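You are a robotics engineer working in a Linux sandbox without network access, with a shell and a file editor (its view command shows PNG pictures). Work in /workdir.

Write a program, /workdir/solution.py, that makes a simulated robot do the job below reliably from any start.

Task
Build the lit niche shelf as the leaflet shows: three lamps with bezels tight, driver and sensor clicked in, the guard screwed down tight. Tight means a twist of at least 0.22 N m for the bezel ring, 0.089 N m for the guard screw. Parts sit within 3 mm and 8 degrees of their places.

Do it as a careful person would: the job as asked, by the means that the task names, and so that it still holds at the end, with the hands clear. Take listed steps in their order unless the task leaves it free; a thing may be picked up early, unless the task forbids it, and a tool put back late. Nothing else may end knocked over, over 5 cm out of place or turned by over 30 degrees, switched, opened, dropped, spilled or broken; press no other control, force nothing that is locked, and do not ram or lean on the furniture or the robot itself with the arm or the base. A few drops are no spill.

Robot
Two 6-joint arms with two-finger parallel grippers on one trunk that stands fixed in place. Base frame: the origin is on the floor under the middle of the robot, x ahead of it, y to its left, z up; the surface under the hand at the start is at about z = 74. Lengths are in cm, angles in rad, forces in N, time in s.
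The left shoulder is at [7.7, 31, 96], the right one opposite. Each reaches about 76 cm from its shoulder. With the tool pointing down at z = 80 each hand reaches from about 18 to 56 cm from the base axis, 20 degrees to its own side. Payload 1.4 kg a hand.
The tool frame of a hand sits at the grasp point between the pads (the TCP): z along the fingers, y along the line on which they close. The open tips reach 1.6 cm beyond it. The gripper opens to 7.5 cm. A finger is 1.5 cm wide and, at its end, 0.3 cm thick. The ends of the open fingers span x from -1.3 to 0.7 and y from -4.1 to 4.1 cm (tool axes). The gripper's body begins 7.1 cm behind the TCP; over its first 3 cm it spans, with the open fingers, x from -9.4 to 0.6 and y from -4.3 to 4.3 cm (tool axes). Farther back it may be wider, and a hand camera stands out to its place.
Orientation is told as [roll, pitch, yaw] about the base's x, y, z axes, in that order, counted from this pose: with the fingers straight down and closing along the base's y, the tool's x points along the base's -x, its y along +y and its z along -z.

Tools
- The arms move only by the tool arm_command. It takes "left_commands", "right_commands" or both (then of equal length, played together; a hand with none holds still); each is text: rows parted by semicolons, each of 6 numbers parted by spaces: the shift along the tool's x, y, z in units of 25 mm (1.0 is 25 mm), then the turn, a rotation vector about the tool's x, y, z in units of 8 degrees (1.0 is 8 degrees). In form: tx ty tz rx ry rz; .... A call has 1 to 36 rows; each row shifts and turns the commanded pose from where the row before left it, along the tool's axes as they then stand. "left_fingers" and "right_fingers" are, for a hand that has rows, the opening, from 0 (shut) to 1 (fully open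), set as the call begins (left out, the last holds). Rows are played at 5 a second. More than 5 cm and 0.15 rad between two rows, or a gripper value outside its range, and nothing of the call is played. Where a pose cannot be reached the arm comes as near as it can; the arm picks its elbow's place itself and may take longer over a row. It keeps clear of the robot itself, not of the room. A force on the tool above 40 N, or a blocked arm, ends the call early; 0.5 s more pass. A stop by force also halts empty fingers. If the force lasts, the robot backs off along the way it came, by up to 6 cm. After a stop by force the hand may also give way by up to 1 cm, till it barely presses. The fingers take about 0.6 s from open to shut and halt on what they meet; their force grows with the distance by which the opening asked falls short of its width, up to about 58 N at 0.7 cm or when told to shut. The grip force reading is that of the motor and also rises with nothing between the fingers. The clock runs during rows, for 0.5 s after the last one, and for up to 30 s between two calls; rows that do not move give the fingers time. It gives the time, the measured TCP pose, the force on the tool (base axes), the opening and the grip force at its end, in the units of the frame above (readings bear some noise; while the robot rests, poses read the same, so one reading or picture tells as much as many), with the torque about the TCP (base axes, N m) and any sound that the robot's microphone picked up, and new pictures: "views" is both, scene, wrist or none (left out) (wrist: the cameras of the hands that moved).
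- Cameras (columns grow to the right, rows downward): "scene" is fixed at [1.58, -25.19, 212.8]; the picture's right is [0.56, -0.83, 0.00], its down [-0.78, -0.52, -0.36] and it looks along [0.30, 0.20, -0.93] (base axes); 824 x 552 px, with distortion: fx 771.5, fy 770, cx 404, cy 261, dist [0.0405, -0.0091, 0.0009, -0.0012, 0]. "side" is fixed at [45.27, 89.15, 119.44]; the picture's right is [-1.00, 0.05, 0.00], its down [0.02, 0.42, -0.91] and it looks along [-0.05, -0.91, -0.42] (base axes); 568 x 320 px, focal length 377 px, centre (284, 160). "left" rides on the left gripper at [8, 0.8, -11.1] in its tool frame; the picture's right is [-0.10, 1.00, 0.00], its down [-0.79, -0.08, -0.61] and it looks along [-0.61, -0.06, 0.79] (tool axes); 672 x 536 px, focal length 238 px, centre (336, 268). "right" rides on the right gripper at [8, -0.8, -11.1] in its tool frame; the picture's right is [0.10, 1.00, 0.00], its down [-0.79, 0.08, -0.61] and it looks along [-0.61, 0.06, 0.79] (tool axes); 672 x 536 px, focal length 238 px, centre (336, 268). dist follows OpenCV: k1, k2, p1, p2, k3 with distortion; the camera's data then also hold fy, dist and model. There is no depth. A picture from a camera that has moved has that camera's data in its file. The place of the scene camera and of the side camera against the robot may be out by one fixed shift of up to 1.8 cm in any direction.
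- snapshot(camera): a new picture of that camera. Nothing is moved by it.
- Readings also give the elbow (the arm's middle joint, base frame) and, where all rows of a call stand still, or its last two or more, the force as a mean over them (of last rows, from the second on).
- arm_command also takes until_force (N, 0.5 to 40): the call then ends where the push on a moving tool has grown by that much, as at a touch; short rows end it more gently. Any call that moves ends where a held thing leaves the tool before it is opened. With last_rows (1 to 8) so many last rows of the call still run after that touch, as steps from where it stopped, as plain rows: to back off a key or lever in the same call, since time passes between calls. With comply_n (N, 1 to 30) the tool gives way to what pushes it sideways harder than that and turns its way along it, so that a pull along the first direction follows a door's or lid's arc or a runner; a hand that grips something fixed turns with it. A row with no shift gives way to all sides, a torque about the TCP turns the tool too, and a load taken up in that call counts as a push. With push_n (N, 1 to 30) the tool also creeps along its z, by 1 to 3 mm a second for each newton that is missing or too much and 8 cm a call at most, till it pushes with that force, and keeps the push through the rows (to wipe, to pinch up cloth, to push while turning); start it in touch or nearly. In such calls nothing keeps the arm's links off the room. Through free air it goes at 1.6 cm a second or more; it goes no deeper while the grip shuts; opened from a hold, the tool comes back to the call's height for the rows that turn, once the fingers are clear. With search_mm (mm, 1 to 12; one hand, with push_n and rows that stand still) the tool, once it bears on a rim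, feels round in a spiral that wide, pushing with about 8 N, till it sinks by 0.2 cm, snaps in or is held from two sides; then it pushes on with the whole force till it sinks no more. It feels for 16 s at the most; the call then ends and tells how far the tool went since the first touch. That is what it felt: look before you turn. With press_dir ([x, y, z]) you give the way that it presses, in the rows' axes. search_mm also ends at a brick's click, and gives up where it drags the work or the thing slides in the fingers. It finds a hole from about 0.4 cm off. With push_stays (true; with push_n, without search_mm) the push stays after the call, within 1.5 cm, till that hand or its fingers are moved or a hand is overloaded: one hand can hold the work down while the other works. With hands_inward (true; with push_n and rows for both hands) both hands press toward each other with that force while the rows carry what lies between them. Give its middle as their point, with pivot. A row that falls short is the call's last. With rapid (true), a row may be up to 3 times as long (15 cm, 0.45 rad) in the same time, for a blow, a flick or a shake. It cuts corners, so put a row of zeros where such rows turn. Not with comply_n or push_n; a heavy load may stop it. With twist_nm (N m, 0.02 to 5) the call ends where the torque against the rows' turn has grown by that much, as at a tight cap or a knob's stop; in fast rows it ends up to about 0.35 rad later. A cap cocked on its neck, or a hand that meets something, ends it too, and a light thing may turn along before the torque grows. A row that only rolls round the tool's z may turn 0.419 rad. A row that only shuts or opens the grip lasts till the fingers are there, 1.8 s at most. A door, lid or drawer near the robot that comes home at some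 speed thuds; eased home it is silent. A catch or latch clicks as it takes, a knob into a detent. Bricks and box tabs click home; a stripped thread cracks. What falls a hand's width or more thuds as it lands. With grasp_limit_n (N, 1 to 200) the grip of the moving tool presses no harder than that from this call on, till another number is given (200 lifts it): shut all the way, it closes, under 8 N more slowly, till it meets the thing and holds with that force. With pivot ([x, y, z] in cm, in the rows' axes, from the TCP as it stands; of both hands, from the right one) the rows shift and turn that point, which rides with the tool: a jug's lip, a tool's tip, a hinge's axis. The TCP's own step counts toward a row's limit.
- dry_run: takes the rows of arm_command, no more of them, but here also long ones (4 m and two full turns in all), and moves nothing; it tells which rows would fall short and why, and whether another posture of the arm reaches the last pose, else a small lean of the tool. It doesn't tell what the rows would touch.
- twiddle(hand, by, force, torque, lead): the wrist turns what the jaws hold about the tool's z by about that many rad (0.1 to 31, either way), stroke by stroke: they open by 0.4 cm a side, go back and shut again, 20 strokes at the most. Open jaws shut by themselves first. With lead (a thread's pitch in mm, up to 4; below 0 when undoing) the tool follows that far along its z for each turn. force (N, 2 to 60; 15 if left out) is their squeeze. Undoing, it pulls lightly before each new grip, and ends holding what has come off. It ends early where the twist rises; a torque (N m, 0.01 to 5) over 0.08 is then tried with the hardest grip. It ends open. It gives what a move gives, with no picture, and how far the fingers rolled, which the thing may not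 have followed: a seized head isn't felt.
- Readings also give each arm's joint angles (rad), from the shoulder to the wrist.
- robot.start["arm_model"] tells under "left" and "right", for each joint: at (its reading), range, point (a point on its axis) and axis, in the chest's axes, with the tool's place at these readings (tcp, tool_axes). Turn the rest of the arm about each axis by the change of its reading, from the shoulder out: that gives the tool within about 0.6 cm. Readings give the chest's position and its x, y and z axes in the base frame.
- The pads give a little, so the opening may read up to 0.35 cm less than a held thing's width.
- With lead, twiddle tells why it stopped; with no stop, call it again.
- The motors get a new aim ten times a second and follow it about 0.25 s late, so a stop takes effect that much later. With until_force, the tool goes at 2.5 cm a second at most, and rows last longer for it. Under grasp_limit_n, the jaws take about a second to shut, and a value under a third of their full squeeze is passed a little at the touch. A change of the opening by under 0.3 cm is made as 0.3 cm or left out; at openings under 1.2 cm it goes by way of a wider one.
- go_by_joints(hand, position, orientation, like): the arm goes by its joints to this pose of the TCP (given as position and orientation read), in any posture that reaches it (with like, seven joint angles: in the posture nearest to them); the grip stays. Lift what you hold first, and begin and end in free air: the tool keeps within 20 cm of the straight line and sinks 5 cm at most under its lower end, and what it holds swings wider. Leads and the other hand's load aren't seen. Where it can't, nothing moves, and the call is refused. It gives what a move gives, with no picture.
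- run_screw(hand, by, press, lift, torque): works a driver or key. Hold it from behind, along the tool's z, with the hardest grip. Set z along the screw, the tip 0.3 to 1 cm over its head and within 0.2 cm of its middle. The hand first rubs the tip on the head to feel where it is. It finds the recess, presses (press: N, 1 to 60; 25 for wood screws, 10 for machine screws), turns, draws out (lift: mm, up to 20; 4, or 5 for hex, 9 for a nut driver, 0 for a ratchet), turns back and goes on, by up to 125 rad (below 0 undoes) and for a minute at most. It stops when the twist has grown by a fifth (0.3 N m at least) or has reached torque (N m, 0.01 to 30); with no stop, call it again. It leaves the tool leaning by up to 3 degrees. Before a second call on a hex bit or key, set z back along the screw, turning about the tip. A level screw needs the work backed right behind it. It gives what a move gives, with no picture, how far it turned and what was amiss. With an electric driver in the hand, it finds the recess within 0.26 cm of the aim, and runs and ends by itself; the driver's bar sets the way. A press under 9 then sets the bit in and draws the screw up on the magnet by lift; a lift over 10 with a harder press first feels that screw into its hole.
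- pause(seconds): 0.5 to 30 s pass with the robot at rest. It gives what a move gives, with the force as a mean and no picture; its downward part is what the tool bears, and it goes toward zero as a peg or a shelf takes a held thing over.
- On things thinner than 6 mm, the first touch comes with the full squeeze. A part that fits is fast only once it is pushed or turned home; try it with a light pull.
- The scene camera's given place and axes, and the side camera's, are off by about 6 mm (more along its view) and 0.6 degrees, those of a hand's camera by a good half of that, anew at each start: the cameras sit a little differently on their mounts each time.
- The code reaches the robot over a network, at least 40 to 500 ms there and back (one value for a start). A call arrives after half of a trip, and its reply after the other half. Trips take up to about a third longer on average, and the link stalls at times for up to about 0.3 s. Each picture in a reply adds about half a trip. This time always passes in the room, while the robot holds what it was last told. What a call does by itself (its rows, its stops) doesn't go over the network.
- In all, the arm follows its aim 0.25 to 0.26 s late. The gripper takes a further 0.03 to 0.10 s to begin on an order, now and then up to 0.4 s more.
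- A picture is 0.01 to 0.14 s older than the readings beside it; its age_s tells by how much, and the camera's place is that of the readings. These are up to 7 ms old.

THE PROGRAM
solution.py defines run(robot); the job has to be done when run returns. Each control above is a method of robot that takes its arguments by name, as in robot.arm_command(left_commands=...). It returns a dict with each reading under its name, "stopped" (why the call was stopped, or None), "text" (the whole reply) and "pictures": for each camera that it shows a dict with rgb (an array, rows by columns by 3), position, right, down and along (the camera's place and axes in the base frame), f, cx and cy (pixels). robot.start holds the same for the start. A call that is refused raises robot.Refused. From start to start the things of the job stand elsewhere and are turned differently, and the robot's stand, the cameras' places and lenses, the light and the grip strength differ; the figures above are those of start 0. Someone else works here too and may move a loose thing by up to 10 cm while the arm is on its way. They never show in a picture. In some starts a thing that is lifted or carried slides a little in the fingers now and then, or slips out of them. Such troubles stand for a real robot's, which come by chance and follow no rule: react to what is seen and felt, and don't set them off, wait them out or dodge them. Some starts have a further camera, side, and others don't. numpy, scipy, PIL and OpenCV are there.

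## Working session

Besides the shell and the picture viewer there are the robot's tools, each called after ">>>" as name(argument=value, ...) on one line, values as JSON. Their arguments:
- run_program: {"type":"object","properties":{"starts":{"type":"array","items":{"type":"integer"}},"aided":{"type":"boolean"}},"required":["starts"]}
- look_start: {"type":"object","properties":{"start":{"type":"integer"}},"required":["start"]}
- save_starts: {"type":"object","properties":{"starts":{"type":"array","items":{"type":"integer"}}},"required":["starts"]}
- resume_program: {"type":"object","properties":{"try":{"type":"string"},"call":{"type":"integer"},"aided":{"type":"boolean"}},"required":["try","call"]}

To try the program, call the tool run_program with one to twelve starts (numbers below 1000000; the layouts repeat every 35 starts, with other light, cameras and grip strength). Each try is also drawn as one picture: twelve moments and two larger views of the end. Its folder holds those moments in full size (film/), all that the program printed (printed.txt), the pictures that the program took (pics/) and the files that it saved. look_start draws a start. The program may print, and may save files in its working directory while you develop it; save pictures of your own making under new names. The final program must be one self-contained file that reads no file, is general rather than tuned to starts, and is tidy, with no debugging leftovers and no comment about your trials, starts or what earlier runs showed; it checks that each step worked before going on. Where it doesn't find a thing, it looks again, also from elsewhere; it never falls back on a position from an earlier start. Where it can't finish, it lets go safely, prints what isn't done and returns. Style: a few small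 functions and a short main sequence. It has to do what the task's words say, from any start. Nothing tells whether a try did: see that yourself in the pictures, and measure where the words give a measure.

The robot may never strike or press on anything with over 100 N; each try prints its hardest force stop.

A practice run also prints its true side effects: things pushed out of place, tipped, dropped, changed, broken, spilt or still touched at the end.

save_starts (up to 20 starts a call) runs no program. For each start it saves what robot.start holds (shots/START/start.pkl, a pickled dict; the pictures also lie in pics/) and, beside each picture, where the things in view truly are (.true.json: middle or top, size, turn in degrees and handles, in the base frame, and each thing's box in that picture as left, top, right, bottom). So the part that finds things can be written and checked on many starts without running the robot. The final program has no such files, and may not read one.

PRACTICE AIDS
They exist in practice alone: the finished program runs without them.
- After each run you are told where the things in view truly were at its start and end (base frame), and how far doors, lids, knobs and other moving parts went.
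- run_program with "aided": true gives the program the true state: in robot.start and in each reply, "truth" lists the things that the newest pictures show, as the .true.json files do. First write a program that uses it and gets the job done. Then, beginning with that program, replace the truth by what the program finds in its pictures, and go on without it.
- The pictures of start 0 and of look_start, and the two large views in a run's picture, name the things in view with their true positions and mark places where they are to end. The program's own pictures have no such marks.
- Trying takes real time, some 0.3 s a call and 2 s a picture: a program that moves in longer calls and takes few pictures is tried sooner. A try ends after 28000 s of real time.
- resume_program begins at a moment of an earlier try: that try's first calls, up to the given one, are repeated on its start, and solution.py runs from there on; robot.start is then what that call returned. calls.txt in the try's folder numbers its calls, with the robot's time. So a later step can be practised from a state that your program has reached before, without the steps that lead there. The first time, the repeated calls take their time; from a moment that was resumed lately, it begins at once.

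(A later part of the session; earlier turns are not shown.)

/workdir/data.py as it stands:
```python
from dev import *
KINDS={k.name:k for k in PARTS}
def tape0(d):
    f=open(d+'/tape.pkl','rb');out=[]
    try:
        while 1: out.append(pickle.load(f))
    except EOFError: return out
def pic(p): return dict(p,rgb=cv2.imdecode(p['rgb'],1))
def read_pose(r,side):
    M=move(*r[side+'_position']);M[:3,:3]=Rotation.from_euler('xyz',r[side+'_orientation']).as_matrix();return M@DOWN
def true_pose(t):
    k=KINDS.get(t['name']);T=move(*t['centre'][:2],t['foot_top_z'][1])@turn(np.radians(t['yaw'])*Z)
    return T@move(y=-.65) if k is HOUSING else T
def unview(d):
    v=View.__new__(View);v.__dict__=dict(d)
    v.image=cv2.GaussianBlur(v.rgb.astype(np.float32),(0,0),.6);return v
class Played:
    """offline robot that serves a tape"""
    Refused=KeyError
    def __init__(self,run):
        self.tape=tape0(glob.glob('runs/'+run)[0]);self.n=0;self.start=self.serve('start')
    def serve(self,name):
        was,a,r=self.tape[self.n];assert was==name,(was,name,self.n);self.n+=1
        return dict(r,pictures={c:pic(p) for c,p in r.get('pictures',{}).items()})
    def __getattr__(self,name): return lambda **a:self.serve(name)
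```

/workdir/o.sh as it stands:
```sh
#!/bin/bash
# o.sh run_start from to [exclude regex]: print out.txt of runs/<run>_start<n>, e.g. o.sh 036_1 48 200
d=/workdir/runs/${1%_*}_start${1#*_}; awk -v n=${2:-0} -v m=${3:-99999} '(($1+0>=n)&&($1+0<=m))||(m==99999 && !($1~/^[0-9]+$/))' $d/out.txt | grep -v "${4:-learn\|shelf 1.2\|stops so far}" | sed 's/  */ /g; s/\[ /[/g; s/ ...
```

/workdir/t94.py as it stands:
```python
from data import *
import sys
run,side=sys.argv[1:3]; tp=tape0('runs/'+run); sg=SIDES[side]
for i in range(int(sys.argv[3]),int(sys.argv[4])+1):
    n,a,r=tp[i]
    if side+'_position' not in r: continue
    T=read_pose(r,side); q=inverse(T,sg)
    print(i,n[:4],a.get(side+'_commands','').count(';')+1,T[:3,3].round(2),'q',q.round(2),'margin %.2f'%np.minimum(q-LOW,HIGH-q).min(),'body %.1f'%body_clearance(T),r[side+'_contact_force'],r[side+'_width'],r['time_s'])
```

```bash
cd /workdir && sed -n 1,139p src/c_models.py; cat src/b_vision.py
```

```text
# ---------------------------------------------------------------- shapes of the gripper and the shelf

CAMERA = {"left": pose_of([8.04, 0.785, -11.13, -0.496, -0.548, 1.601]),
          "right": pose_of([8.04, -0.785, -11.13, -0.533, -0.484, 1.415])}
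FINGER_INSIDE = np.array([[0.45, 0.02, 1.55], [-0.55, 0.02, 1.51], [-0.87, 0.02, 1.27], [-1.11, 0.02, 0.92],
                          [-1.61, 0.03, 0.33], [-2.13, 0.04, -0.24], [-2.9, 0.09, -1.08], [-3.66, 0.15, -1.89],
                          [-4.43, 0.2, -2.74]])
FINGER_OUTSIDE = np.array([[0.52, 0.3, 1.34], [0.52, 0.43, 0.69], [0.53, 0.55, 0.0], [0.55, 0.69, -0.81],
                           [0.55, 0.83, -1.39], [0.58, 1.04, -1.93], [0.59, 1.43, -2.86], [0.58, 1.93, -4.04],
                           [0.55, 2.24, -4.71], [0.47, 2.5, -5.41]])
FINGER_ROOT = np.array([[0.5, 2.6, -7.0], [0.5, 0.3, -7.0], [-7.0, 0.3, -5.5]])


def on_finger(points, width, sign):
    return (np.asarray(points) + width / 2 * Y) * [1, sign, 1]


def hand_points(width):
    """Points on the fingers, the gripper's body and its camera."""
    sides = ((1.55, -0.55, 0.3), (1.0, -1.05, 0.4), (0.2, -1.7, 0.55), (-1.1, -2.9, 0.8), (-2.0, -3.7, 1.1),
             (-2.8, -4.4, 1.4), (-4.1, -5.7, 2.0), (-5.5, -7, 2.5))
    finger = [p for z, x, y in sides for p in ([0.53, y, z], [x, 0.25, z], [0.53, 0, z])]
    finger += [[x, y, -5.3] for x in (-9.4, -8.2) for y in (0, 1.3, 2.6)]
    body = [[x, y, -7.1] for x in (-9.4, -4.4, 0.6) for y in (-4.3, 0, 4.3)]
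    camera = [[x, y, z] for x, z in ((10.8, -12.1), (9.1, -10.2), (6.6, -10.2)) for y in (-2.2, 0, 2.2)]
    return np.vstack([on_finger(finger, width, 1), on_finger(finger, width, -1), body, camera])


def fingertips():
    """Points close together on the ends of the shut fingers."""
    outlines = [np.r_[on_finger(FINGER_INSIDE[:7] + 0.25 * Y, 0, sign)[::-1], on_finger(FINGER_OUTSIDE[:6], 0, sign)] for sign in (-1, 1)]
    return np.vstack([np.linspace(a, b, 5) for outline in outlines for a, b in zip(outline, outline[1:])])


def finger_edges(width):
    rows = []
    for sign in (-1, 1):
        for outline, across in ((FINGER_INSIDE, -Y), (FINGER_OUTSIDE, Y)):
            p = on_finger(outline, width, sign)
            rows += [line(a, b, sign * across, LIGHTER, 0.2) for a, b in zip(p, p[1:])]
        rows.append(line(*on_finger([[0.51, 0.05, 1.55], [0.51, 0.25, 1.55]], width, sign), X + Z, LIGHTER, 0.07))
    return np.vstack(rows)


LAMPS = [np.array([x, -4.2, 0]) for x in (-9.6, 0, 9.6)]
KEY = np.array([0, 3.7, 0])
POCKET = np.array([-3.2, 4.8, 0])
SCREW_HOLES = [POCKET + 7.3 * s * X for s in (-1, 1)]
SENSOR_HOLE = np.array([10.8, 4.8, 0])
SHELF_TOP = TABLE + 2.8
# The white channels on the shelf, the housings' lugs and the holes in the guard's tabs: middle and half sides.
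SHELF_MARKS = ([((0.6, 1.5, 0), 10.4, 0.2), ((0, 2.3, 0), 0.2, 0.8), ((10.8, 2.8, 0), 0.2, 1.3)]
               + [(c + 5 * Y, 0.2, 0.8) for c in LAMPS] + [(c + [0, 3.5, 0.2], 0.65, 0.75) for c in LAMPS]
               + [(c + 0.1 * Z, 0.27, 0.27) for c in SCREW_HOLES])


def shelf_edges():
    rows = [arc(c, 2.635, LIGHTER) for c in LAMPS] + [arc(c + KEY, 0.315, LIGHTER, 8) for c in LAMPS]
    rows += [arc(c, 0.21, LIGHTER, 8) for c in SCREW_HOLES] + [arc(SENSOR_HOLE, 0.81, LIGHTER, 16)]
    rows += [rectangle(POCKET, 5.535, 1.84, LIGHTER), rectangle([0, 0, 0], 15, 8.5, BLUER - 0.7 * X, 1.0, 0.5)]
    for s in (-1, 1):
        h = 0.155 * s
        rows += [line([a, 1.5 + h, 0], [b, 1.5 + h, 0], s * Y, -BLUER) for a, b in ((-9.2, -0.5), (0.5, 9.1))]
        rows += [line([x + h, a, 0], [x + h, b, 0], s * X, -BLUER, 0.3) for x, a, b in
                 ((-9.6, 0.1, 1.2), (0, 0.1, 1.2), (0, 1.8, 2.8), (9.6, 0.1, 1.2), (10.8, 1.8, 3.7))]
    return np.vstack(rows)


SHELF_EDGES = shelf_edges()


# ---------------------------------------------------------------- shapes of the parts; each has its top at z = 0

def housing_edges(eye):
    tab = [line([0.6 * s, 3.0, -1], [0.6 * s, 4.1, -1], s * X, -PALER, 0.14) for s in (-1, 1)]
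    tab.append(line([-0.45, 4.2, -1], [0.45, 4.2, -1], Y, -PALER, 0.14))
    flange = arc([0, 0, -1], 2.88, -PALER, 48, PI / 2 + 0.25, 2.5 * PI - 0.25)
    return np.vstack([arc([0, 0, 0], 2.115, LIGHTER, 44), unhidden(np.vstack([flange] + tab), eye, move(), 0, 2.6)])


def module_edges(eye):
    marks = [rectangle([1.412 * s, 0, 0.01], 0.3, 0.11, LIGHTER, 0.12, 0.05) for s in (-1, 1)]
    return np.vstack([arc([0, 0, 0], 2.092, -PALER, 44), arc([0, 0, 0.03], 0.875, BLUER, 24)] + marks)


def diffuser_edges(eye):
    return arc([0, 0, 0], 2.41, -PALER, 64)


def bezel_edges(eye):
    facing = np.arctan2(eye[1], eye[0])
    return np.vstack([drum(eye, 2.815, 0, -2.28, LIGHTER, 60), arc([0, 0, 0], 2.03, -LIGHTER, 16, facing - 1, facing + 1)])


def sensor_edges(eye):
    if eye[2] > 0:
        return np.vstack([arc([0, 0, -0.06], 1.07, -PALER, 28), arc([0, 0, 0.02], 0.375, -BLUER + X, 20)])
    flange = unhidden(arc([0, 0, -1.0], 1.05, -PALER, 28), eye, move(z=-1.0), 0, 0.85, 1.2)
    return np.r_[flange, arc([0, 0, -2.2], 0.76, -LIGHTER, 24)]


def driver_edges(eye):
    outline = rectangle([0, 0, 0], 5.49, 1.81, -PALER)
    wall = ((eye - outline[:, :3]) * outline[:, 6:9]).sum(1)
    outline[wall > 1.8, 9:] -= LIGHTER
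    outline[(wall > 0) & (wall <= 1.8), 2] = -3.2   # of a side that shows as a narrow strip, the lower edge stands out
    return np.vstack([outline, rectangle([3.785, 0, 0], 0.8, 0.4, BLUER, 0.15, 0.08)])


def guard_edges(eye):
    top = rectangle([0, 0, 0], 5.85, 2.12, -PALER)
    top = top[abs(top[:, 1]) > 1.1]
    wall = ((eye - top[:, :3]) * top[:, 6:9]).sum(1) > 2
    foot = placed(move(z=-1.3), top[wall])
    top[wall, 9:], foot[:, 9:] = -LIGHTER, LIGHTER
    rows = [top, foot]
    for s in (-1, 1):
        rows += [line([x + 0.12 * s, -1.1, 0], [x + 0.12 * s, 1.1, 0], s * X, LIGHTER, 0.7) for x in span(4, 0.8)]
        rows += [line([x - 0.05, 1.3 * s, 0], [x + 0.05, 1.3 * s, 0], s * Y, LIGHTER) for x in span(4, 0.8)]
        tab = [line([6.1 * s, y, -1.15], [8.1 * s, y, -1.15], y / 0.95 * Y, -PALER, 0.3) for y in (-0.95, 0.95)]
        tab.append(line([8.2 * s, -0.8, -1.15], [8.2 * s, 0.8, -1.15], s * X, -PALER, 0.25))
        rows.append(unhidden(np.vstack(tab), eye, move(), (5.85, 2.15), 0.1))
    return np.vstack(rows)


def head_edges(eye):
    return arc([0, 0, -0.14], 0.39, -LIGHTER, 24)


# Colours as lightness and blueness over the table's wood, then how far each may be off.
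BLACK, METAL, GREY = (-1.0, 0.33, 0.45, 0.17), (0.0, 0.31, 0.45, 0.12), (-0.25, 0.37, 0.25, 0.12)
WHITE, CREAM, YELLOW = (0.36, 0.3, 0.22, 0.12), (0.36, 0.15, 0.16, 0.07), (0.2, -0.85, 0.3, 0.6)
SENSOR_TOP, PALE = (0.3, 0.4, 0.35, 0.3), (0.15, 0.27, 0.45, 0.13)
TABLE_WOOD, SHADED, ORANGE = (-0.05, 0.0, 0.22, 0.12), (-0.4, 0.02, 0.6, 0.17), (-0.15, -0.22, 0.4, 0.14)


@dataclass(eq=False)


# ---------------------------------------------------------------- pictures and edge models

class View:
    """A picture with the pose of its camera and a mask of what the gripper leaves free."""

    def __init__(self, picture, pose=None):
        self.rgb = picture["rgb"]
        self.image = cv2.GaussianBlur(self.rgb.astype(np.float32), (0, 0), 0.6)
        self.free = np.ones(self.rgb.shape[:2], np.float32)
        self.focal = np.array([picture["f"], picture.get("fy", picture["f"])])
        self.centre = np.array([picture["cx"], picture["cy"]]) - 0.5
        self.dist = picture.get("dist")
        if pose is None:
            pose = move(*picture["position"])
            axes = np.array([picture["right"], picture["down"], picture["along"]]).T
            pose[:3, :3] = Rotation.from_matrix(axes).as_matrix()
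        self.pose = pose

    @property
    def eye(self):
        return self.pose[:3, 3]

    def project(self, points):
        local = (points - self.eye) @ self.pose[:3, :3]
        u = local[..., :2] / np.maximum(local[..., 2:], 0.01)
        if self.dist is not None:
            k1, k2, p1, p2, k3 = self.dist
            x, y = u[..., 0], u[..., 1]
            r = x * x + y * y
            g = 1 + r * (k1 + r * (k2 + r * k3))
            u = np.stack([x * g + 2 * p1 * x * y + p2 * (r + 2 * x * x),
                          y * g + p1 * (r + 2 * y * y) + 2 * p2 * x * y], -1)
        return u * self.focal + self.centre

    def hull(self, points):
        return cv2.convexHull(np.clip(self.project(points), -3000, 3000).round().astype(np.int32))

    def hide(self, points, margin=2):
        """Mask the outline of these points."""
        cv2.fillConvexPoly(self.free, self.hull(points), 0)
        cv2.polylines(self.free, [self.hull(points)], True, 0, 2 * margin + 1)


def sample(image, pixels):
    """The image at these places; zero outside it."""
    flat = np.asarray(pixels, np.float32).reshape(-1, 2)
    padded = np.r_[flat, np.zeros((-len(flat) % 512, 2), np.float32)].reshape(-1, 512, 2)
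    out = cv2.remap(image, padded, None, cv2.INTER_LINEAR).reshape((-1,) + image.shape[2:])
    return out[:len(flat)].reshape(pixels.shape[:-1] + image.shape[2:])


# An edge model has a row for each point: place, direction along the edge, direction across it,
# and the mix of red, green and blue that rises in that direction.
LIGHTER = np.array([0.6, 0.4, 0.0])
BLUER = np.array([0.0, 0.0, 1.0])
PALER = np.array([-1.15, 0.75, 0.75])


def arc(centre, radius, rises, n=32, start=0.0, end=2 * PI):
    a = start + (np.arange(n) + 0.5) / n * (end - start)
    out = np.c_[np.cos(a), np.sin(a), 0 * a]
    return np.c_[centre + radius * out, np.cross(Z, out), out, np.tile(rises, (n, 1))]


def line(a, b, across, rises, step=0.5):
    a, b = np.array(a, float), np.array(b, float)
    n = max(1, round(norm(b - a) / step))
    t = (np.arange(n)[:, None] + 0.5) / n
    return np.c_[a + t * (b - a), np.tile(np.r_[(b - a) / norm(b - a), across, rises], (n, 1))]


def rectangle(centre, x, y, rises, step=0.5, corner=0.15):
    c = np.array(centre, float)
    sides = [line(c + s * x * X - (y - corner) * Y, c + s * x * X + (y - corner) * Y, s * X, rises, step) for s in (-1, 1)]
    sides += [line(c + s * y * Y - (x - corner) * X, c + s * y * Y + (x - corner) * X, s * Y, rises, step) for s in (-1, 1)]
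    return np.vstack(sides)


def drum(eye, radius, top, bottom, rises, n=36):
    """The outline of a cylinder about z, seen from `eye`."""
    facing = np.arctan2(eye[1], eye[0])
    half = np.arccos(min(1, radius / (norm(eye[:2]) + 1e-9)))
    rows = []
    for z, seen in ((top, eye[2] > top), (bottom, eye[2] < bottom)):
        a, b = (half, 2 * PI - half) if seen else (-half, half)
        rows.append(arc(z * Z, radius, rises, round(n * (b - a) / 2 / PI), facing + a, facing + b))
    if half > 0.5:
        for a in (facing - half, facing + half):
            out = np.array([np.cos(a), np.sin(a), 0])
            rows.append(line(radius * out + top * Z, radius * out + bottom * Z, out, rises, 2 * PI * radius / n))
    return np.vstack(rows)


def placed(T, edges):
    return np.c_[carry(T, edges[:, :3]), edges[:, 3:6] @ T[:3, :3].T, edges[:, 6:9] @ T[:3, :3].T, edges[:, 9:]]


def unhidden(edges, eye, T, half, radius, height=3.0):
    """The edge points that a prism with its top at `T` leaves in sight."""
    points = carry(inv(T), edges[:, :3])
    ways = carry(inv(T), eye) - points
    rays = points + np.geomspace(0.1, 5, 20)[:, None, None] * ways / norm(ways)[:, None]
    return edges[~((gap(move(), half, rays) < radius) & (abs(rays[..., 2] + height / 2) < height / 2)).any(0)]


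def draw_edges(view, edges, poses):
    """Pixel, direction along and direction across for each edge point, at one pose or a stack of poses."""
    R = np.swapaxes(poses[..., :3, :3], -1, -2)
    points = carry_all(poses, edges[:, :3])
    u = view.project(points)
    along = view.project(points + 0.01 * edges[:, 3:6] @ R) - u
    along /= norm(along)[..., None] + 1e-12
    across = along[..., ::-1] * [1, -1]
    outward = view.project(points + 0.01 * edges[:, 6:9] @ R) - u
    return u, along, across * np.sign((across * outward).sum(-1, keepdims=True))


def find_edges(view, edges, T, reach):
    """For each edge point the best matching edge within reach: its pixel, its normal and a weight."""
    u, along, across = draw_edges(view, edges, T)
    s = np.arange(-reach - 1, reach + 1.01, 0.5)
    strip = u[:, None] + s[:, None] * across[:, None]
    colours = sum(sample(view.image, strip + k * along[:, None]) for k in (-1, 0, 1)) / 3
    level = (colours * edges[:, None, 9:]).sum(-1)
    rise = level[:, 2:] - level[:, :-2]
    before, at, after, s = rise[:, :-2], rise[:, 1:-1], rise[:, 2:], s[2:-2]
    peaks = at * (at >= before) * (at >= after) * (sample(view.free, strip[:, 2:-2]) > 0.9)
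    best = np.arange(len(u)), np.argmax(peaks * np.exp(-0.5 * (s / reach) ** 2), 1)
    offset = s[best[1]] + 0.25 * (before - after)[best] / np.minimum((before - 2 * at + after)[best], -1e-6)
    seen = (sample(view.free, u) > 0.9) & (sample(view.free, u + 3 * across) + sample(view.free, u - 3 * across) > 0.9)
    weight = np.minimum(peaks[best] / 15, 1) * (peaks[best] > 2.5) * seen
    return u + np.where(weight > 0, offset, 0)[:, None] * across, across, weight, seen


class Fit:
    """The pose at which a model's edges follow those of the picture, and how well they do.

    `model` gives the edges for a place of the eye in its own frame. The pose is held to `guess` within `spread`
    (shifts and turns along `axes`, else along the guess's own axes). Light areas may glare by a part of a pixel,
    and the model's size may be off by the share `scale`.
    """

    def __init__(self, view, model, guess, spread, reaches=(5, 3, 2, 2), start=None, axes=None, scale=1e-4):
        T, flaws, turned = (guess if start is None else start), np.zeros(2), np.eye(8)
        if axes is not None:
            turned[:6, :6] = np.kron(np.eye(2), axes[:3, :3].T @ guess[:3, :3])
        prior = turned.T @ np.diag(1 / np.r_[spread, 0.15, scale] ** 2) @ turned
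        for reach in reaches:
            edges = model(carry(inv(T), view.eye))
            found, across, weight, seen = find_edges(view, edges, T, reach)
            for k in range(3):
                rows = self.misses(view, edges, found, across, T)
                J, miss = rows[:, :8], rows[:, 8] - rows[:, 6:8] @ flaws
                w = weight / (1 + (miss / max(0.45, reach / (1.5 + 1.5 * k))) ** 2) ** 2 / 0.5 ** 2
                back = np.r_[step_of(inv(T) @ guess), -flaws]
                change = np.linalg.solve(J.T @ (J * w[:, None]) + prior, J.T @ (w * miss) + prior @ back)
                T, flaws = T @ pose_of(change[:6]), flaws + change[6:]
        self.pose = T
        self.count = int(((weight > 0) & (abs(miss) < 0.8)).sum())
        self.share = self.count / max(seen.sum(), 1)
        self.score = (weight * np.exp(-(miss / 0.8) ** 2)).sum()

    @staticmethod
    def misses(view, edges, found, across, T):
        """For each edge point: how its miss depends on the pose, the glare and the size; then the miss."""
        points = carry(T, edges[:, :3])
        u = view.project(points)
        slope = np.stack([((view.project(points + 1e-3 * a) - u) * across).sum(1) * 1e3 for a in T[:3, :3].T], 1)
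        return np.c_[slope, np.cross(edges[:, :3], slope), np.sign(edges[:, 9:].sum(1)), (slope * edges[:, :3]).sum(1),
                     ((found - u) * across).sum(1)]


def edge_scores(view, edges, poses, blur=1.5):
    """How well the picture's edges follow the model at each of these poses."""
    u, _, across = draw_edges(view, edges, poses)
    image = cv2.GaussianBlur(view.image, (0, 0), blur)
    ahead, behind = u + blur * across, u - blur * across
    rise = ((sample(image, ahead) - sample(image, behind)) * edges[:, 9:]).sum(-1)
    free = np.minimum(sample(view.free, ahead), sample(view.free, behind)) > 0.9
    return (np.tanh(rise / 20) * free).sum(-1)
```

```bash
cd /workdir && ./o.sh 046_25 800 1003 'learn\|shelf 1\|rehearse\|settle\|scene shelf' 140 | head -70
```

```text
 801 track touch sensor 0.96 [-0.1 -0. 0.1] tilt 0.0
 801 check touch sensor [-0.3 -0.2 0.] 0.8833027207401756 [-0.2 -0.1 0.]
 801 ## fix-sensor OK 23
 801 ===== driver0 at 1840 10:37:11 cpu 134
 806 examine plug-in driver right [44.3 -25.8 76.5] 1.0 [-0.4 0.1 0.2] tilt 0.0
 806 plan plug-in driver [43.9 -25.7 78.3] tilt 0.0 right direct 0.2 best 0.2 take 0.0 hand tilt 0.0 None
 808 track plug-in driver 0.99 [-0. 0.1 -0.] tilt 0.0
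 811 track plug-in driver 0.99 [0. -0. -0.] tilt 0.0
 812 lowered [1.1 0.4 0.9 0. 0.1 -0.1]
 814 shut 3.55 30.5
 817 load False 0.88 56 [-2.2 0.1 -0.5 -0.1 -0.9 -0.3]
 821 load False 0.94 60 [0.4 -0. -0.5 0. 0.2 -0.]
 822 off seat [-0.1 0.5 -1.6] [-0.1 0.1 0.]
 823 load False 1.0 62 [0.3 -0. -0.5 0. 0.1 -0.]
 823 off seat [-0.5 0. -0.2] [0.2 0.1 0.]
 827 track plug-in driver 1.0 [-0. -0.1 0.] tilt 0.0
 827 check plug-in driver [-0.2 -0.8 0.] 0.12822083365250592 [-0. -0.2 0.]
 827 ## driver0 OK 66
 827 ===== fix-driver at 1906 10:38:18 cpu 140
 836 press 8 [1.2 -0.7 -2.7] [2.8, -2.4, 8.4] False
 837 press 15 [1.3 -0.4 -3.6] [-1.2, 1.5, 13.3] False
 838 ! 1938.3 left ['heard: snap']
 838 press 21 [1.2 -0.1 -5.] [1.4, -1.4, 18.3] True
 841 track plug-in driver 1.0 [-0. 0. 0.1] tilt 0.0
 841 check plug-in driver [0.2 -0.2 0.] 0.9814714543821879 [-0.1 0. -0.1]
 841 ## fix-driver OK 36
 841 ===== guard0 at 1942 10:38:48 cpu 141
 846 examine driver guard right [51.4 -28.1 75.5] 0.85 [-0.4 0.4 -0.] tilt 0.0
 846 plan driver guard [51. -27.7 76.2] tilt 0.0 right direct 0.2 best 0.2 take 0.1 hand tilt 0.0 None
 848 track driver guard 0.96 [-0. 0.1 -0.1] tilt 0.0
 851 track driver guard 0.9 [0. -0. 0.] tilt 0.0
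 852 lowered [-0.6 0.4 -0.4 -0. -0.1 -0.2]
 854 shut 4.25 30.0
 857 load False 0.86 134 [-1.3 -0.1 -0.6 0.3 -0.6 0.6]
 860 load False 0.87 136 [0.7 0.1 -0.9 0.2 0.3 0.]
 861 off seat [1. -1.1 -1.] [-0. 0. -0.2]
 862 load False 0.88 137 [0.2 0.1 -0.2 -0.1 -0.2 0.1]
 862 off seat [-0.6 -0.5 0.4] [0.2 0.6 -0.2]
 866 track driver guard 0.95 [-0. -0.1 0.] tilt 0.0
 866 check driver guard [-0.5 -1.1 0.] 0.0031421963173272616 [-0.1 0.1 0.2]
 866 ## guard0 OK 64
 866 ===== screw0 at 2006 10:39:45 cpu 146
 873 examine guard screw right [61.3 -42.1 74.5] 0.48 [-0.5 -0.2 0.5] tilt 80.0
 873 plan guard screw [60.9 -41.5 75.2] tilt 80.0 right direct inf best 14.1 take 5.4 hand tilt 15.0 (array([47.8, -19. , 75.4]), np.float64
 875 track guard screw 0.18 [-0.1 -0.5 0.2] tilt 80.0
 875 TROUBLE the guard screw is not where it was
 886 examine guard screw right [60.8 -42.4 75.1] 0.35 [0.8 0.1 -0.9] tilt 80.0
 890 examine guard screw right [61.3 -42.1 74.5] 0.4 [-0.1 -0.1 -0.1] tilt 80.0
 895 track driver guard 0.96 [-0.1 -0.1 0.] tilt 0.0
 895 check driver guard [-0.7 -0.8 0.] 0.09577359992803736 [-0.3 0.3 0.2]
 895 shove right [62.3 -35.8 75.7] [-3.4 0. 0.] 2.0 tilt 17.0 lean 8.0
 900 shove down [0.9 -0.9 5.7]
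 901 shove end 0 [16.7 0.5 -0.] [3.7, -0.1, 0.5]
 902 shove end 1.7 [0.9 -0.1 -0.1] [3.3, 0.1, -0.1]
 910 examine guard screw right [61.2 -42.2 74.4] 0.47 [0. -0.4 -0.2] tilt 80.0
 910 plan guard screw [62. -42.4 74.4] tilt 80.0 right direct inf best 10.0 take 1.2 hand tilt 22.0 (array([45.5, -8.1, 74.5]), np.float64(8
 912 track guard screw 0.44 [0.1 -0. 0.2] tilt 80.0
 914 track guard screw 0.52 [-0.1 -0.1 -0.2] tilt 80.0
 918 touch [0.1 0. -0.1] [2.4 -1.2 -0.3]
 919 touch [0.3 0.1 -0.3] [2.5 -1.7 -0.3]
 920 touch [-0.2 -0.1 0.2] [2.9 -1.8 -0.4]
 921 touch [0.4 0.1 -0.4] [2.4 -1.9 -0.4]
 921 TROUBLE the fingers met something beside the guard screw
 932 examine guard screw right [61.3 -42.7 74.4] 0.48 [-0.2 -0. -0.] tilt 80.0
 937 track driver guard 0.95 [-0.1 -0.1 0.] tilt 0.0
 937 check driver guard [-0.7 -0.9 0.] 0.028644008360316775 [-0.4 0.3 0.1]
 937 plan guard screw [62. -42.5 74.5] tilt 80.0 right direct inf best 13.4 take 4.1 hand tilt 30.0 (array([45.5, -9.1, 74.5]), np.float64(8
 941 track guard screw 0.5 [0. 0.1 0.] tilt 80.0
 943 track guard screw 0.49 [-0.1 -0.2 -0.1] tilt 80.0
 947 touch [1.8 -0.2 -1.8] [-1.6 -0.6 1.2]
```

```bash
cd /workdir && ./o.sh 046_30 735 1330 'learn\|shelf 1\|rehearse\|settle\|scene shelf\| load 0\|track' 140 | awk '!/examine/ || $9>0.39 || $8>0.39' | head -110
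```

```text
 738 examine driver guard right [46.6 -32. 75.5] 0.9 [-0.1 -0.7 -0.1] tilt 0.0
 738 plan driver guard [46.5 -32.7 76.1] tilt 0.0 right direct 0.4 best 0.4 take 0.0 hand tilt 0.0 None
 744 lowered [0.2 -0.9 -0.6 -0.1 -0. 0.1]
 746 shut 4.26 27.0
 750 load False 0.93 139 [-0.5 0.1 -0.6 -0. 0.1 0.]
 752 load False 0.9 135 [0.2 -0.1 -0.4 -0.1 0. 0.]
 753 off seat [0.5 -0.7 0.1] [-0.1 -0.1 0.1]
 754 load False 0.91 136 [0. 0. -0. 0. 0.9 0.]
 754 off seat [-0.2 -0.2 0.8] [0.3 0.3 0.4]
 758 check driver guard [0.2 -0.9 0.] -0.5488280748190277 [-0.2 -0.1 0.5]
 758 ## guard0 OK 63
 758 ===== screw0 at 1726 10:34:51 cpu 118
 765 examine guard screw right [50.1 -45.2 74.5] 0.54 [-0.3 -0.6 0.8] tilt 80.0
 765 plan guard screw [49. -46.2 75.5] tilt 80.0 right direct 4.2 best 4.2 take 2.3 hand tilt 44.0 None
 773 touch [-0.3 -0.2 0.3] [2. -0.4 0.4]
 775 shut 0.78 44.5
 778 TROUBLE the guard screw has moved in the fingers
 794 examine guard screw right [49.3 -13.5 74.4] 0.64 [0.1 0.1 -0.3] tilt 80.0
 797 check driver guard [-0.3 -0.6 0.] 0.30511814091767064 [0.3 -0. 0.2]
 797 plan guard screw [49.2 -14.2 74.3] tilt 80.0 right direct 4.4 best 4.4 take 2.5 hand tilt 44.0 None
 805 touch [0.4 1.4 -1.3] [0.4 -1.7 0.4]
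 806 shut 0.81 36.9
 810 TROUBLE the guard screw has moved in the fingers
 826 examine guard screw right [48.4 -20. 74.4] 0.57 [0.1 -0. 0.1] tilt 80.0
 829 check driver guard [-0.3 -0.5 0.] 0.07261694074998104 [0.1 0.1 0.2]
 829 plan guard screw [48.2 -20.8 74.6] tilt 80.0 right direct 4.2 best 4.2 take 2.3 hand tilt 44.0 None
 836 touch [0.2 0.9 -0.8] [0.3 -0.3 0.3]
 838 shut 0.78 41.8
 846 off seat [1.6 6.1 4.6] [0.2 -1. -0.5]
 851 TROUBLE the guard screw has moved in the fingers
 867 examine guard screw right [49. -13.6 74.7] 0.59 [0.4 -0. 0.1] tilt 80.0
 870 check driver guard [0.1 -0. 0.] -0.09184888272514513 [0. 0. 0.]
 870 plan guard screw [49. -14.4 74.9] tilt 80.0 right direct 4.2 best 4.2 take 2.3 hand tilt 44.0 None
 878 touch [-0.6 -1.3 1.3] [0.8 1.6 0.3]
 879 shut 0.81 36.9
 887 off seat [2.7 6.8 5.7] [0.1 -1.6 -1.]
 892 off seat [-0.4 -0.2 3.2] [0.4 -0.3 -0.3]
 892 off seat [-0.4 -0.2 3.2] [0.4 -0.3 -0.3]
 896 check guard screw [-1.5 0.8 0.] -0.05572136229289981 [-0. 0. 0.]
 896 ## screw0 OK 330
 896 ===== screw1 at 2057 10:40:22 cpu 138
 901 examine guard screw left [71.1 13.3 73.6] 0.1 [0. 3.2 0.6] tilt 80.0
 905 examine guard screw right [53.6 -33.3 74.5] 0.29 [0.4 2.9 0.8] tilt 80.0
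 909 examine guard screw right [52.8 -48.5 74.5] 0.36 [-0.7 -0.4 1.4] tilt 80.0
 913 examine guard screw left [32.4 4.4 76.4] 0.16 [2. -2.1 0.7] tilt 80.0
 917 examine guard screw right [32.2 -5.1 76.4] 0.22 [3.4 -3.3 0.8] tilt 80.0
 919 examine guard screw right [74.4 -22.5 73.6] 0.05 [0.2 2.6 0.6] tilt 80.0
 921 examine guard screw right [31.9 -14.6 76.4] 0.2 [2.8 -3. 0.7] tilt 80.0
 923 examine guard screw right [27.6 -38.6 74.5] 0.24 [-0.2 0. 0.7] tilt 80.0
 927 examine guard screw right [39.7 -42.7 74.5] 0.43 [-0.6 -0.2 2.1] tilt 0.0
 929 examine guard screw right [27.9 -31.1 74.5] 0.17 [-0.4 -0.2 0.7] tilt 80.0
 933 examine guard screw left [26.9 19.9 74.5] 0.16 [3. 1.2 0.8] tilt 80.0
 935 examine guard screw left [26.1 27.2 74.5] 0.16 [0.4 -1.9 0.7] tilt 80.0
 939 examine guard screw left [42.5 13.1 74.5] 0.07 [-2.5 -2.6 -0.3] tilt 80.0
 964 examine guard screw right [52.8 -49. 74.5] 0.36 [-0.6 -0. 1.2] tilt 80.0
 966 examine guard screw right [42. -13. 73.6] 0.12 [-0.6 3.2 0.8] tilt 80.0
 970 examine guard screw left [71.2 13.2 73.6] 0.1 [-0.1 2.7 0.7] tilt 80.0
 974 examine guard screw right [53.6 -35. 74.5] 0.06 [2.6 -1.9 1.2] tilt 0.0
 976 examine guard screw right [41.8 -14.1 73.6] 0.1 [1.2 1.4 0.9] tilt 80.0
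 980 examine guard screw right [27.1 -17.5 76.4] 0.59 [-0.3 2. 1.3] tilt 0.0
 982 examine guard screw right [27.2 -37.8 74.5] 0.25 [0.1 -0.6 0.7] tilt 80.0
 984 examine guard screw right [27.5 -38.7 74.5] 0.23 [-0.1 0.1 0.8] tilt 80.0
 988 examine guard screw left [27. 20.7 74.5] 0.11 [0.7 -2.4 0.7] tilt 80.0
 992 examine guard screw right [27.5 -30.2 74.5] 0.16 [-0. -1.2 0.6] tilt 80.0
 994 examine guard screw right [54.3 -34.1 74.5] 0.09 [2.9 2.6 0.7] tilt 80.0
 996 examine guard screw right [41.8 -11.6 73.6] 0.21 [-0.4 3.7 0.9] tilt 80.0
1002 examine guard screw left [26.4 27.5 74.5] 0.1 [3.6 0.5 0.7] tilt 80.0
1006 examine guard screw right [27.7 -31.4 74.5] 0.18 [-0.2 0.1 0.7] tilt 80.0
1010 examine guard screw right [54.1 -33.1 74.5] 0.26 [-1.2 1.9 3.2] tilt 80.0
1014 examine guard screw left [27.2 19.6 74.5] 0.18 [3.1 1.1 0.8] tilt 80.0
1016 examine guard screw left [58.3 62.9 73.6] 0.1 [3. -2.8 0.7] tilt 80.0
1018 examine guard screw left [33.3 37.1 74.5] 0.22 [0.3 -0.5 0.8] tilt 80.0
1020 examine guard screw left [23.6 70.5 73.6] 0.11 [-0.8 0.3 0.7] tilt 80.0
1024 examine guard screw right [69.6 -69.7 73.6] 0.13 [-0.7 -3.1 0.8] tilt 80.0
1026 examine guard screw right [49.1 -20.2 73.6] 0.13 [2.8 -0.4 1.3] tilt 0.0
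1028 examine guard screw right [61. -41.1 73.6] 0.07 [1.2 1.7 0.7] tilt 80.0
1030 examine guard screw right [52.5 -19.9 73.6] 0.1 [-0.5 -0.9 1.3] tilt 0.0
1032 examine guard screw right [62.1 -49.3 73.6] 0.09 [1.1 0.5 0.7] tilt 80.0
1036 examine guard screw left [42.5 13.5 74.5] 0.3 [-2.1 -3.1 1.3] tilt 180.0
1038 examine guard screw left [26.7 25.3 74.5] 0.16 [-0.2 -0.2 0.8] tilt 80.0
1042 examine guard screw right [39.8 -23.5 74.5] 0.21 [-0.3 -1.4 0.4] tilt 80.0
1048 examine guard screw left [30.2 31.6 74.5] 0.08 [2.4 2. 0.7] tilt 80.0
1052 examine guard screw left [29.6 22.9 74.5] 0.19 [1.3 -0.7 0.3] tilt 80.0
1054 examine guard screw left [33.3 17. 74.5] 0.13 [0.4 1.7 0.7] tilt 80.0
1056 examine guard screw left [33.1 30.3 74.5] 0.14 [0.3 -2.3 0.7] tilt 80.0
1058 examine guard screw left [46.3 14.5 73.6] 0.17 [3.4 1.8 1.9] tilt 80.0
1062 examine guard screw right [30.3 -0.7 76.4] 0.14 [3. -0.2 0.7] tilt 80.0
1066 examine guard screw left [54.6 15.1 73.6] 0.13 [1.2 -3.1 1.6] tilt 80.0
1070 examine guard screw right [30.5 0.7 76.4] 0.19 [3. -0.8 1.3] tilt 180.0
1072 examine guard screw right [39.3 -28.2 74.5] 0.2 [0.3 1.2 0.6] tilt 80.0
1074 examine guard screw right [30.5 2.4 76.4] 0.11 [3.7 -1.5 0.8] tilt 80.0
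1076 examine guard screw right [38. -11.3 76.4] 0.17 [-1.7 2.9 0.7] tilt 80.0
1080 examine guard screw left [30.3 5.1 76.4] 0.08 [-3.6 2.3 0.6] tilt 80.0
1084 examine guard screw right [30.5 -1.7 76.4] 0.07 [1.6 -1.4 0.7] tilt 80.0
1088 examine guard screw left [32.2 4.2 76.4] 0.16 [2.3 -2. 1.3] tilt 180.0
1090 examine guard screw left [30.3 6. 76.4] 0.06 [1.3 0.4 0.7] tilt 80.0
1090 TROUBLE no loose guard screw is in sight
1099 examine guard screw left [71.1 13.3 73.6] 0.1 [-0.2 3.4 0.7] tilt 80.0
1105 examine guard screw right [52.8 -48.5 74.5] 0.33 [0.3 -0.8 0.1] tilt 80.0
1109 examine guard screw left [32.4 4.4 76.4] 0.19 [2.8 -2.4 1.2] tilt 180.0
1113 examine guard screw right [32.2 -5.1 76.4] 0.08 [1. 1.8 0.7] tilt 80.0
1115 examine guard screw right [27.6 -38.4 74.5] 0.25 [-0.2 -0.1 0.7] tilt 80.0
1117 examine guard screw right [31.9 -14.6 76.4] 0.19 [3.5 -3.1 0.8] tilt 80.0
1119 examine guard screw right [74.4 -22.5 73.6] 0.11 [-3.4 -1.6 0.6] tilt 80.0
1121 examine guard screw right [27.9 -31.1 74.5] 0.19 [-0.4 -0.1 0.7] tilt 80.0
1125 examine guard screw right [39.7 -42.4 74.5] 0.49 [-0.3 -0.5 1.5] tilt 0.0
1129 examine guard screw left [26.1 27.2 74.5] 0.15 [0.3 -2. 0.8] tilt 80.0
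1131 examine guard screw left [26.9 19.9 74.5] 0.1 [-0.2 0.5 0.9] tilt 80.0
1137 examine guard screw right [53.3 -33.3 74.5] 0.38 [1.5 3.2 0.4] tilt 0.0
1143 examine guard screw left [42.7 13.1 74.5] 0.11 [-3.2 -2.7 -0.2] tilt 80.0
```

```bash
cd /workdir && ./o.sh 046_25 947 1003 'learn\|shelf 1\|rehearse\|settle\|scene shelf' 140 | head -22; rm -f v/a.png; python3 pv.py 046_start30 '0778,0810,0841,0845,0846,0851,0909,0927,0964,0882' 5 280 50 nodots; ls runs/046_start30/p08[0-5]*|tr '\n' ' '| sed 's/runs.046_start30.//g'
```

```text
 947 touch [1.8 -0.2 -1.8] [-1.6 -0.6 1.2]
 949 shut 0.81 41.5
 962 examine guard screw right [45.8 -9.8 74.4] 0.55 [0.1 -0.5 0.] tilt 80.0
 962 plan guard screw [46. -9.4 74.6] tilt 80.0 left direct 4.2 best 4.2 take 2.3 hand tilt 44.0 None
 966 track guard screw 0.47 [0. 0. -0.1] tilt 80.0
 968 track guard screw 0.54 [0.1 -0.1 0.2] tilt 80.0
 972 touch [0.2 0.8 0.7] [-0.9 -1.3 0.4]
 974 shut 0.78 41.9
 977 load 0.81 [0.5 -0.3 0.4]
 980 load 0.9 [-0. 0. -0.]
 982 load 0.94 [-0. 0. -0.]
 982 off seat [-4.9 -0.4 3.1] [-0. -0.8 0.1]
 984 load 0.92 [0. -0. 0.]
 986 load 0.95 [-0. 0. -0.]
 986 off seat [-1.3 -0.9 2.5] [0.1 -1.1 0.2]
 989 load 0.92 [0. -0. 0.]
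 991 load 0.95 [0. -0.1 0.]
 991 off seat [-2.4 -0.8 1.] [0.7 -0.8 0.3]
 991 off seat [-2.4 -0.8 1.] [0.7 -0.8 0.3]
 993 load 0.96 [0. 0. 0.]
 993 off seat [-2. -1. 1.] [0.1 -1. 0.4]
 995 load 0.97 [-0. 0. -0.]
p0801_high_screw.pkl p0810_sight_screw.pkl p0824_examine_screw.pkl p0826_examine_screw.pkl p0829_check_guard.pkl p0831_high_screw.pkl p0833_high_screw.pkl p0841_sight_screw.pkl p0844_sight_screw.pkl p0846_sight_screw.pkl p0849_sight_screw.pkl p0851_sight_screw.pkl 
```

View /workdir/v/a.png

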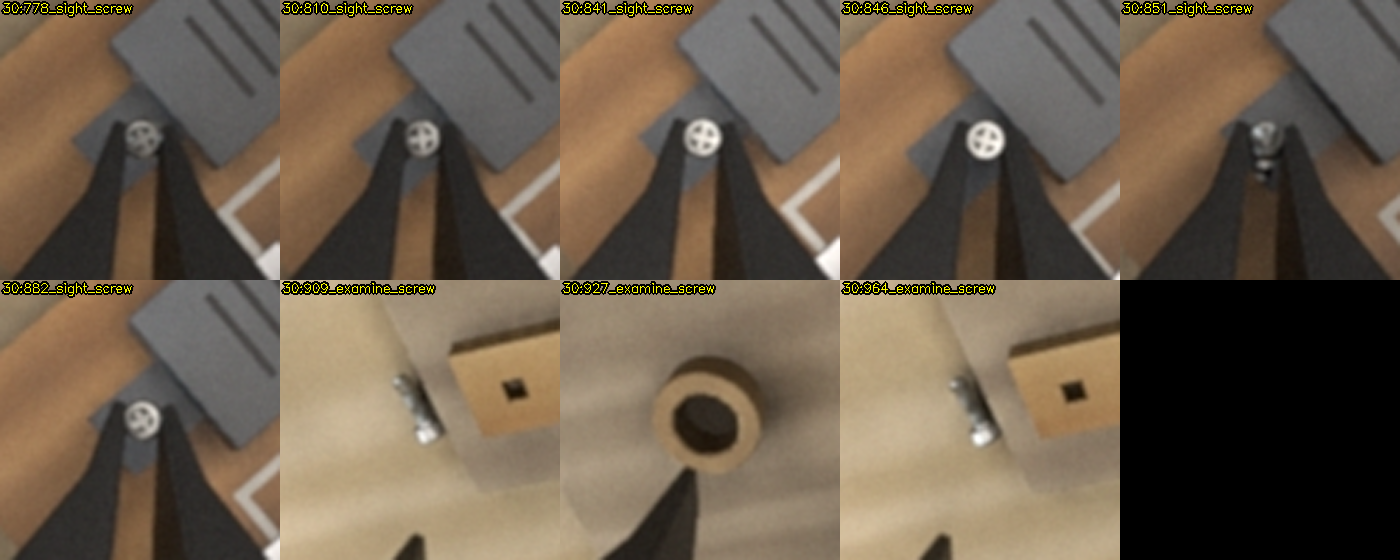

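```bash
cd /workdir && ./o.sh 046_25 995 1180 'learn\|shelf 1\|rehearse\|settle\|scene shelf' 140 | awk '!/examine/ || $9>0.3' | head -40; grep -h ' load 0\.' runs/046_start*/out.txt | awk '{print $3}' | sort -n | awk '{a[int($1*20)]++} END{for(i=-5;i<21;i++) if(a[i]) printf "%.2f:%d ", i/20, a[i]; print ""}'; grep ' load 0\.[0-6]\| load -' runs/04[36]_start*/out.txt | cut -c6-80
```

```text
 995 load 0.97 [-0. 0. -0.]
 995 off seat [-1.9 -1. 0.8] [-0.3 -1.5 0.3]
 997 load 0.96 [0. 0. 0.]
1001 track guard screw 0.39 [-0.5 0.5 -0.] tilt 0.0
1001 check guard screw [-4.8 4.6 0.] -0.21159755550755222 [-0. -0. -0.]
1001 TROUBLE the guard screw does not sit right
1016 examine guard screw right [59.3 -34.3 74.5] 0.33 [0.1 -0.6 0.] tilt 80.0
1125 examine guard screw left [63.6 66.9 73.6] 0.32 [-1.1 -0.1 2.6] tilt 0.0
0.10:1 0.20:1 0.35:1 0.50:1 0.55:1 0.65:1 0.70:3 0.75:2 0.80:10 0.85:21 0.90:36 0.95:13 
043_start15/out.txt: 410    load 0.69 [ 0.6 -0.3  0.5]
043_start19/out.txt: 405    load 0.66 [0.4 0.2 0.3]
043_start19/out.txt: 407    load 0.68 [-0.  0. -0.]
043_start19/out.txt: 414    load 0.64 [-0.1 -0.1 -0.1]
043_start19/out.txt: 416    load 0.61 [-0.  0. -0.]
043_start19/out.txt: 419    load 0.54 [-0. -0.  0.]
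043_start22/out.txt: 449    load 0.48 [0.1 0.  0. ]
043_start22/out.txt: 501    load 0.33 [-0.1  0.  -0. ]
043_start5/out.txt: 390    load 0.46 [0.8 0.2 0.6]
046_start12/out.txt:1048    load 0.1 [-4.6  6.  -3.9]
046_start30/out.txt: 778    load 0.38 [ 0.6 -0.3  0.5]
046_start30/out.txt: 810    load 0.54 [ 0.6 -0.1  0.5]
046_start30/out.txt: 851    load 0.24 [0.3 0.3 0.2]
046_start30/out.txt: 882    load 0.58 [ 0.3 -0.4  0.2]
046_start30/out.txt: 885    load 0.67 [ 0.  0. -0.]
```

```bash
cd /workdir && rm -f v/a.png; python3 pv.py 046_start25 '0977,0982,0986,0991,0993,0995,0997,1001,1014,1016' 5 280 45 nodots; python3 t94.py 046_start25 left 988 1001 | cut -c1-150
```

```text
988 arm_ 11 [38.88 12.33 80.12] q [0.12 0.72 1.88 0.64 0.93 1.43] margin 0.63 body 17.4 [-0.2, -0.1, 0.0] 0.79 2333.2
989 arm_ 1 [38.88 12.33 80.11] q [0.12 0.72 1.88 0.64 0.93 1.43] margin 0.63 body 17.4 [-0.8, 0.1, 0.7] 0.79 2334.2
990 arm_ 16 [38.77 12.27 79.3 ] q [0.12 0.74 1.89 0.6  0.91 1.43] margin 0.63 body 17.2 [-0.6, 0.7, 3.3] 0.78 2338.6
991 arm_ 1 [38.78 12.26 79.31] q [0.12 0.74 1.89 0.6  0.91 1.43] margin 0.63 body 17.3 [-1.6, 0.7, 2.7] 0.78 2339.6
992 arm_ 3 [38.86 12.3  79.25] q [0.12 0.75 1.88 0.61 0.91 1.43] margin 0.63 body 17.3 [-2.6, 0.8, 4.7] 0.78 2341.5
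993 arm_ 1 [38.87 12.3  79.25] q [0.12 0.75 1.88 0.61 0.91 1.43] margin 0.63 body 17.3 [-1.7, 0.9, 4.0] 0.78 2342.5
994 arm_ 3 [38.94 12.39 79.25] q [0.12 0.76 1.87 0.63 0.9  1.43] margin 0.63 body 17.4 [-0.8, 0.5, 3.8] 0.78 2344.3
995 arm_ 1 [38.94 12.39 79.25] q [0.12 0.76 1.87 0.63 0.9  1.43] margin 0.63 body 17.4 [-1.6, -0.1, 5.3] 0.78 2345.3
996 arm_ 3 [38.99 12.43 79.24] q [0.11 0.76 1.86 0.64 0.9  1.42] margin 0.64 body 17.5 [-2.3, 0.1, 5.5] 0.78 2347.0
997 arm_ 1 [39.   12.4  79.26] q [0.11 0.76 1.86 0.64 0.9  1.42] margin 0.63 body 17.5 [-2.1, -0.1, 4.9] 0.78 2348.0
998 arm_ 2 [38.76 12.22 79.33] q [0.12 0.76 1.87 0.64 0.89 1.43] margin 0.63 body 17.3 [0.6, 0.6, 1.1] 0.78 2349.6
999 arm_ 2 [38.75 12.2  79.32] q [0.12 0.76 1.87 0.64 0.89 1.43] margin 0.63 body 17.3 [2.3, 0.8, -0.2] 2.48 2351.0
1000 arm_ 3 [38.43 12.18 81.81] q [0.12 0.69 1.87 0.72 0.89 1.43] margin 0.63 body 17.0 [0.6, 0.5, 0.1] 2.48 2352.4
1001 arm_ 1 [38.44 12.19 81.81] q [0.12 0.69 1.87 0.72 0.89 1.43] margin 0.63 body 17.0 [0.0, 0.2, -0.8] 2.48 2353.4
```

View /workdir/v/a.png

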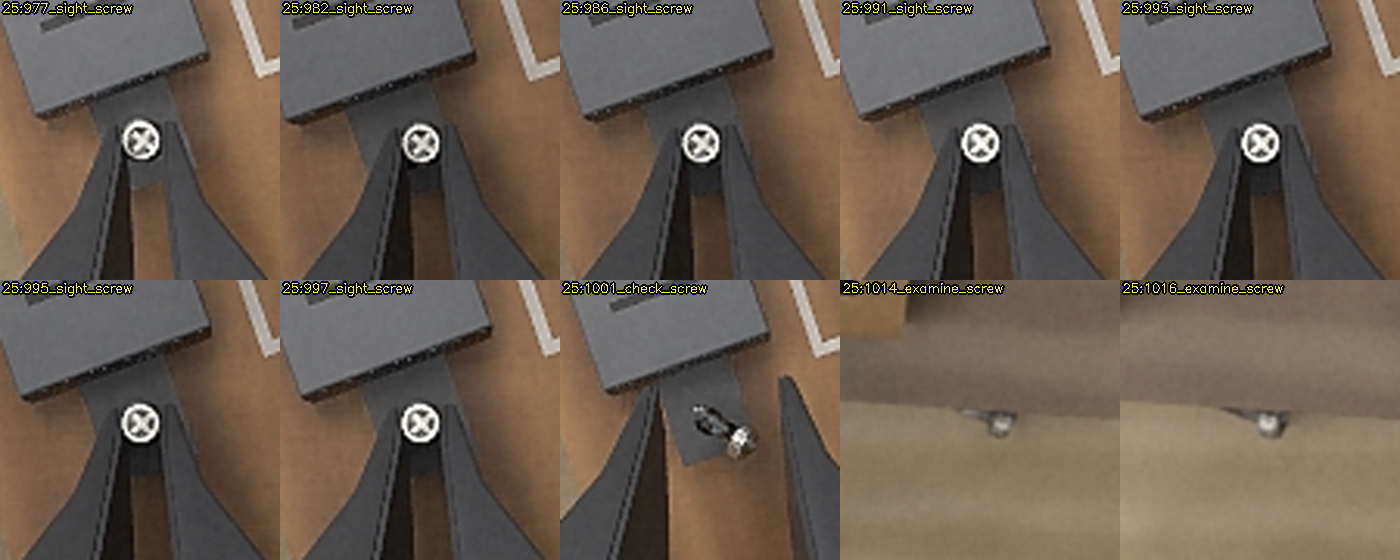

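```bash
cd /workdir && ./o.sh 046_25 1001 1020 'learn\|shelf 1\|rehearse\|scene shelf' 140 | head; cat taps.sh; ./taps.sh 046 | cut -c1-330; rm -f v/a.png; python3 pv.py 046_start25 '1008,1009,1010,1011,1012,1013' 4 350 60
```

```text
1001 track guard screw 0.39 [-0.5 0.5 -0.] tilt 0.0
1001 check guard screw [-4.8 4.6 0.] -0.21159755550755222 [-0. -0. -0.]
1001 TROUBLE the guard screw does not sit right
1010 examine guard screw left [38.2 11.2 77.7] 0.28 [-0.4 0.7 -0.] tilt 180.0
1016 settle guard screw [0.6 0.6 4.6 8.] [59.2 -34. 74.5]
1016 settle guard screw [5.5 9.8 180.1 9.] [59. -34.1 74.7]
1016 examine guard screw right [59.3 -34.3 74.5] 0.33 [0.1 -0.6 0.] tilt 80.0
1020 examine guard screw left [81.4 10.5 73.6] 0.07 [2.4 -1.8 1.3] tilt 80.0
#!/bin/bash
for d in $(ls -d /workdir/runs/$1* | sort -t t -k3 -n); do awk '/===== screw[01]/{p=1} /===== fix-screw/{p=0} p' $d/out.txt | grep "off seat\|check guard s\|side \|TROUBLE\|shut" | sed 's/  */ /g; s/\[ /[/g; s/ \]/]/g' | awk -v s=${d##*start} '/shut/{printf "\n%s:%s G%s", s, $1, $3; next} /off seat/{printf " T%s,%s,%s", $4,$5,$6; next} / side /{printf " side%s,%s", $3,$4; next} /check/{printf " CHECK%s,%s", $5,$6; next} {printf " !%s", $NF}' | grep "T\[" | cut -c1-260; done
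3:1056 G0.75 T[3.9,4.7,5.8] T[-0.1,0.1,3.3] T[-0.1,0.1,3.3] CHECK[-0.,0.1
3:1114 G0.78 T[-4.9,-3.1,4.7] T[-0.1,0.2,2.2] T[-0.1,0.2,2.2] CHECK[-0.2,-0.1
10:818 G0.81 T[2.3,3.8,-0.8] T[0.2,0.2,-3.6] T[0.2,0.2,-3.6] CHECK[0.3,-0.3
10:878 G0.78 T[-5.8,-1.4,2.] T[-0.1,-0.3,-0.5] T[-0.1,-0.3,-0.5] CHECK[-0.1,-0.5
12:1002 G0.79 T[2.7,3.9,1.2] T[-0.1,-0.1,-1.3] T[-0.1,-0.1,-1.3] CHECK[0.,-0.2
12:1120 G0.79 T[-4.9,0.3,3.3] T[-0.5,-0.1,2.5] T[-0.6,-0.1,1.] T[-0.6,-0.1,1.] CHECK[-0.5,-0.3
21:1027 G0.8 T[2.6,2.3,4.8] T[-0.1,0.2,2.3] T[-0.1,0.2,2.3] CHECK[0.1,0.4
21:1347 G0.78 T[-5.7,-2.6,5.7] T[-0.2,0.3,3.1] T[-0.2,0.3,3.1] CHECK[-0.1,-0.
25:974 G0.78 T[-4.9,-0.4,3.1] T[-1.3,-0.9,2.5] T[-2.4,-0.8,1.] T[-2.4,-0.8,1.] T[-2.,-1.,1.] T[-1.9,-1.,0.8] CHECK[-4.8,4.6 !right !sight !screw !sight !sight !screw !sight !sight sideside,* !**options)
26:972 G0.77 T[2.3,3.2,1.5] T[-0.3,-0.3,-1.] T[-0.3,-0.3,-1.] CHECK[-0.3,-0.8 !screw
26:1126 G0.77 T[-4.6,-1.2,2.3] T[-0.8,-0.5,-0.2] T[-0.8,-0.5,-0.2] CHECK[-0.6,-0.5
30:838 G0.78 T[1.6,6.1,4.6] !fingers
30:879 G0.81 T[2.7,6.8,5.7] T[-0.4,-0.2,3.2] T[-0.4,-0.2,3.2] CHECK[-1.5,0.8 !sight
30:1272 G0.78 T[-0.3,-0.4,-0.3] T[-0.4,-0.3,-0.6] T[-0.4,-0.3,-0.7] !one !sight !sight !sight !sight !was !**options)
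32:846 G0.78 T[2.5,3.5,2.5] T[0.4,-0.2,0.3] T[0.4,-0.2,0.3] CHECK[0.5,-0.2 !screw
32:930 G0.78 T[-3.5,-0.7,2.6] T[-0.,-0.4,1.1] T[-0.,-0.4,1.1] CHECK[0.2,-0.4
```

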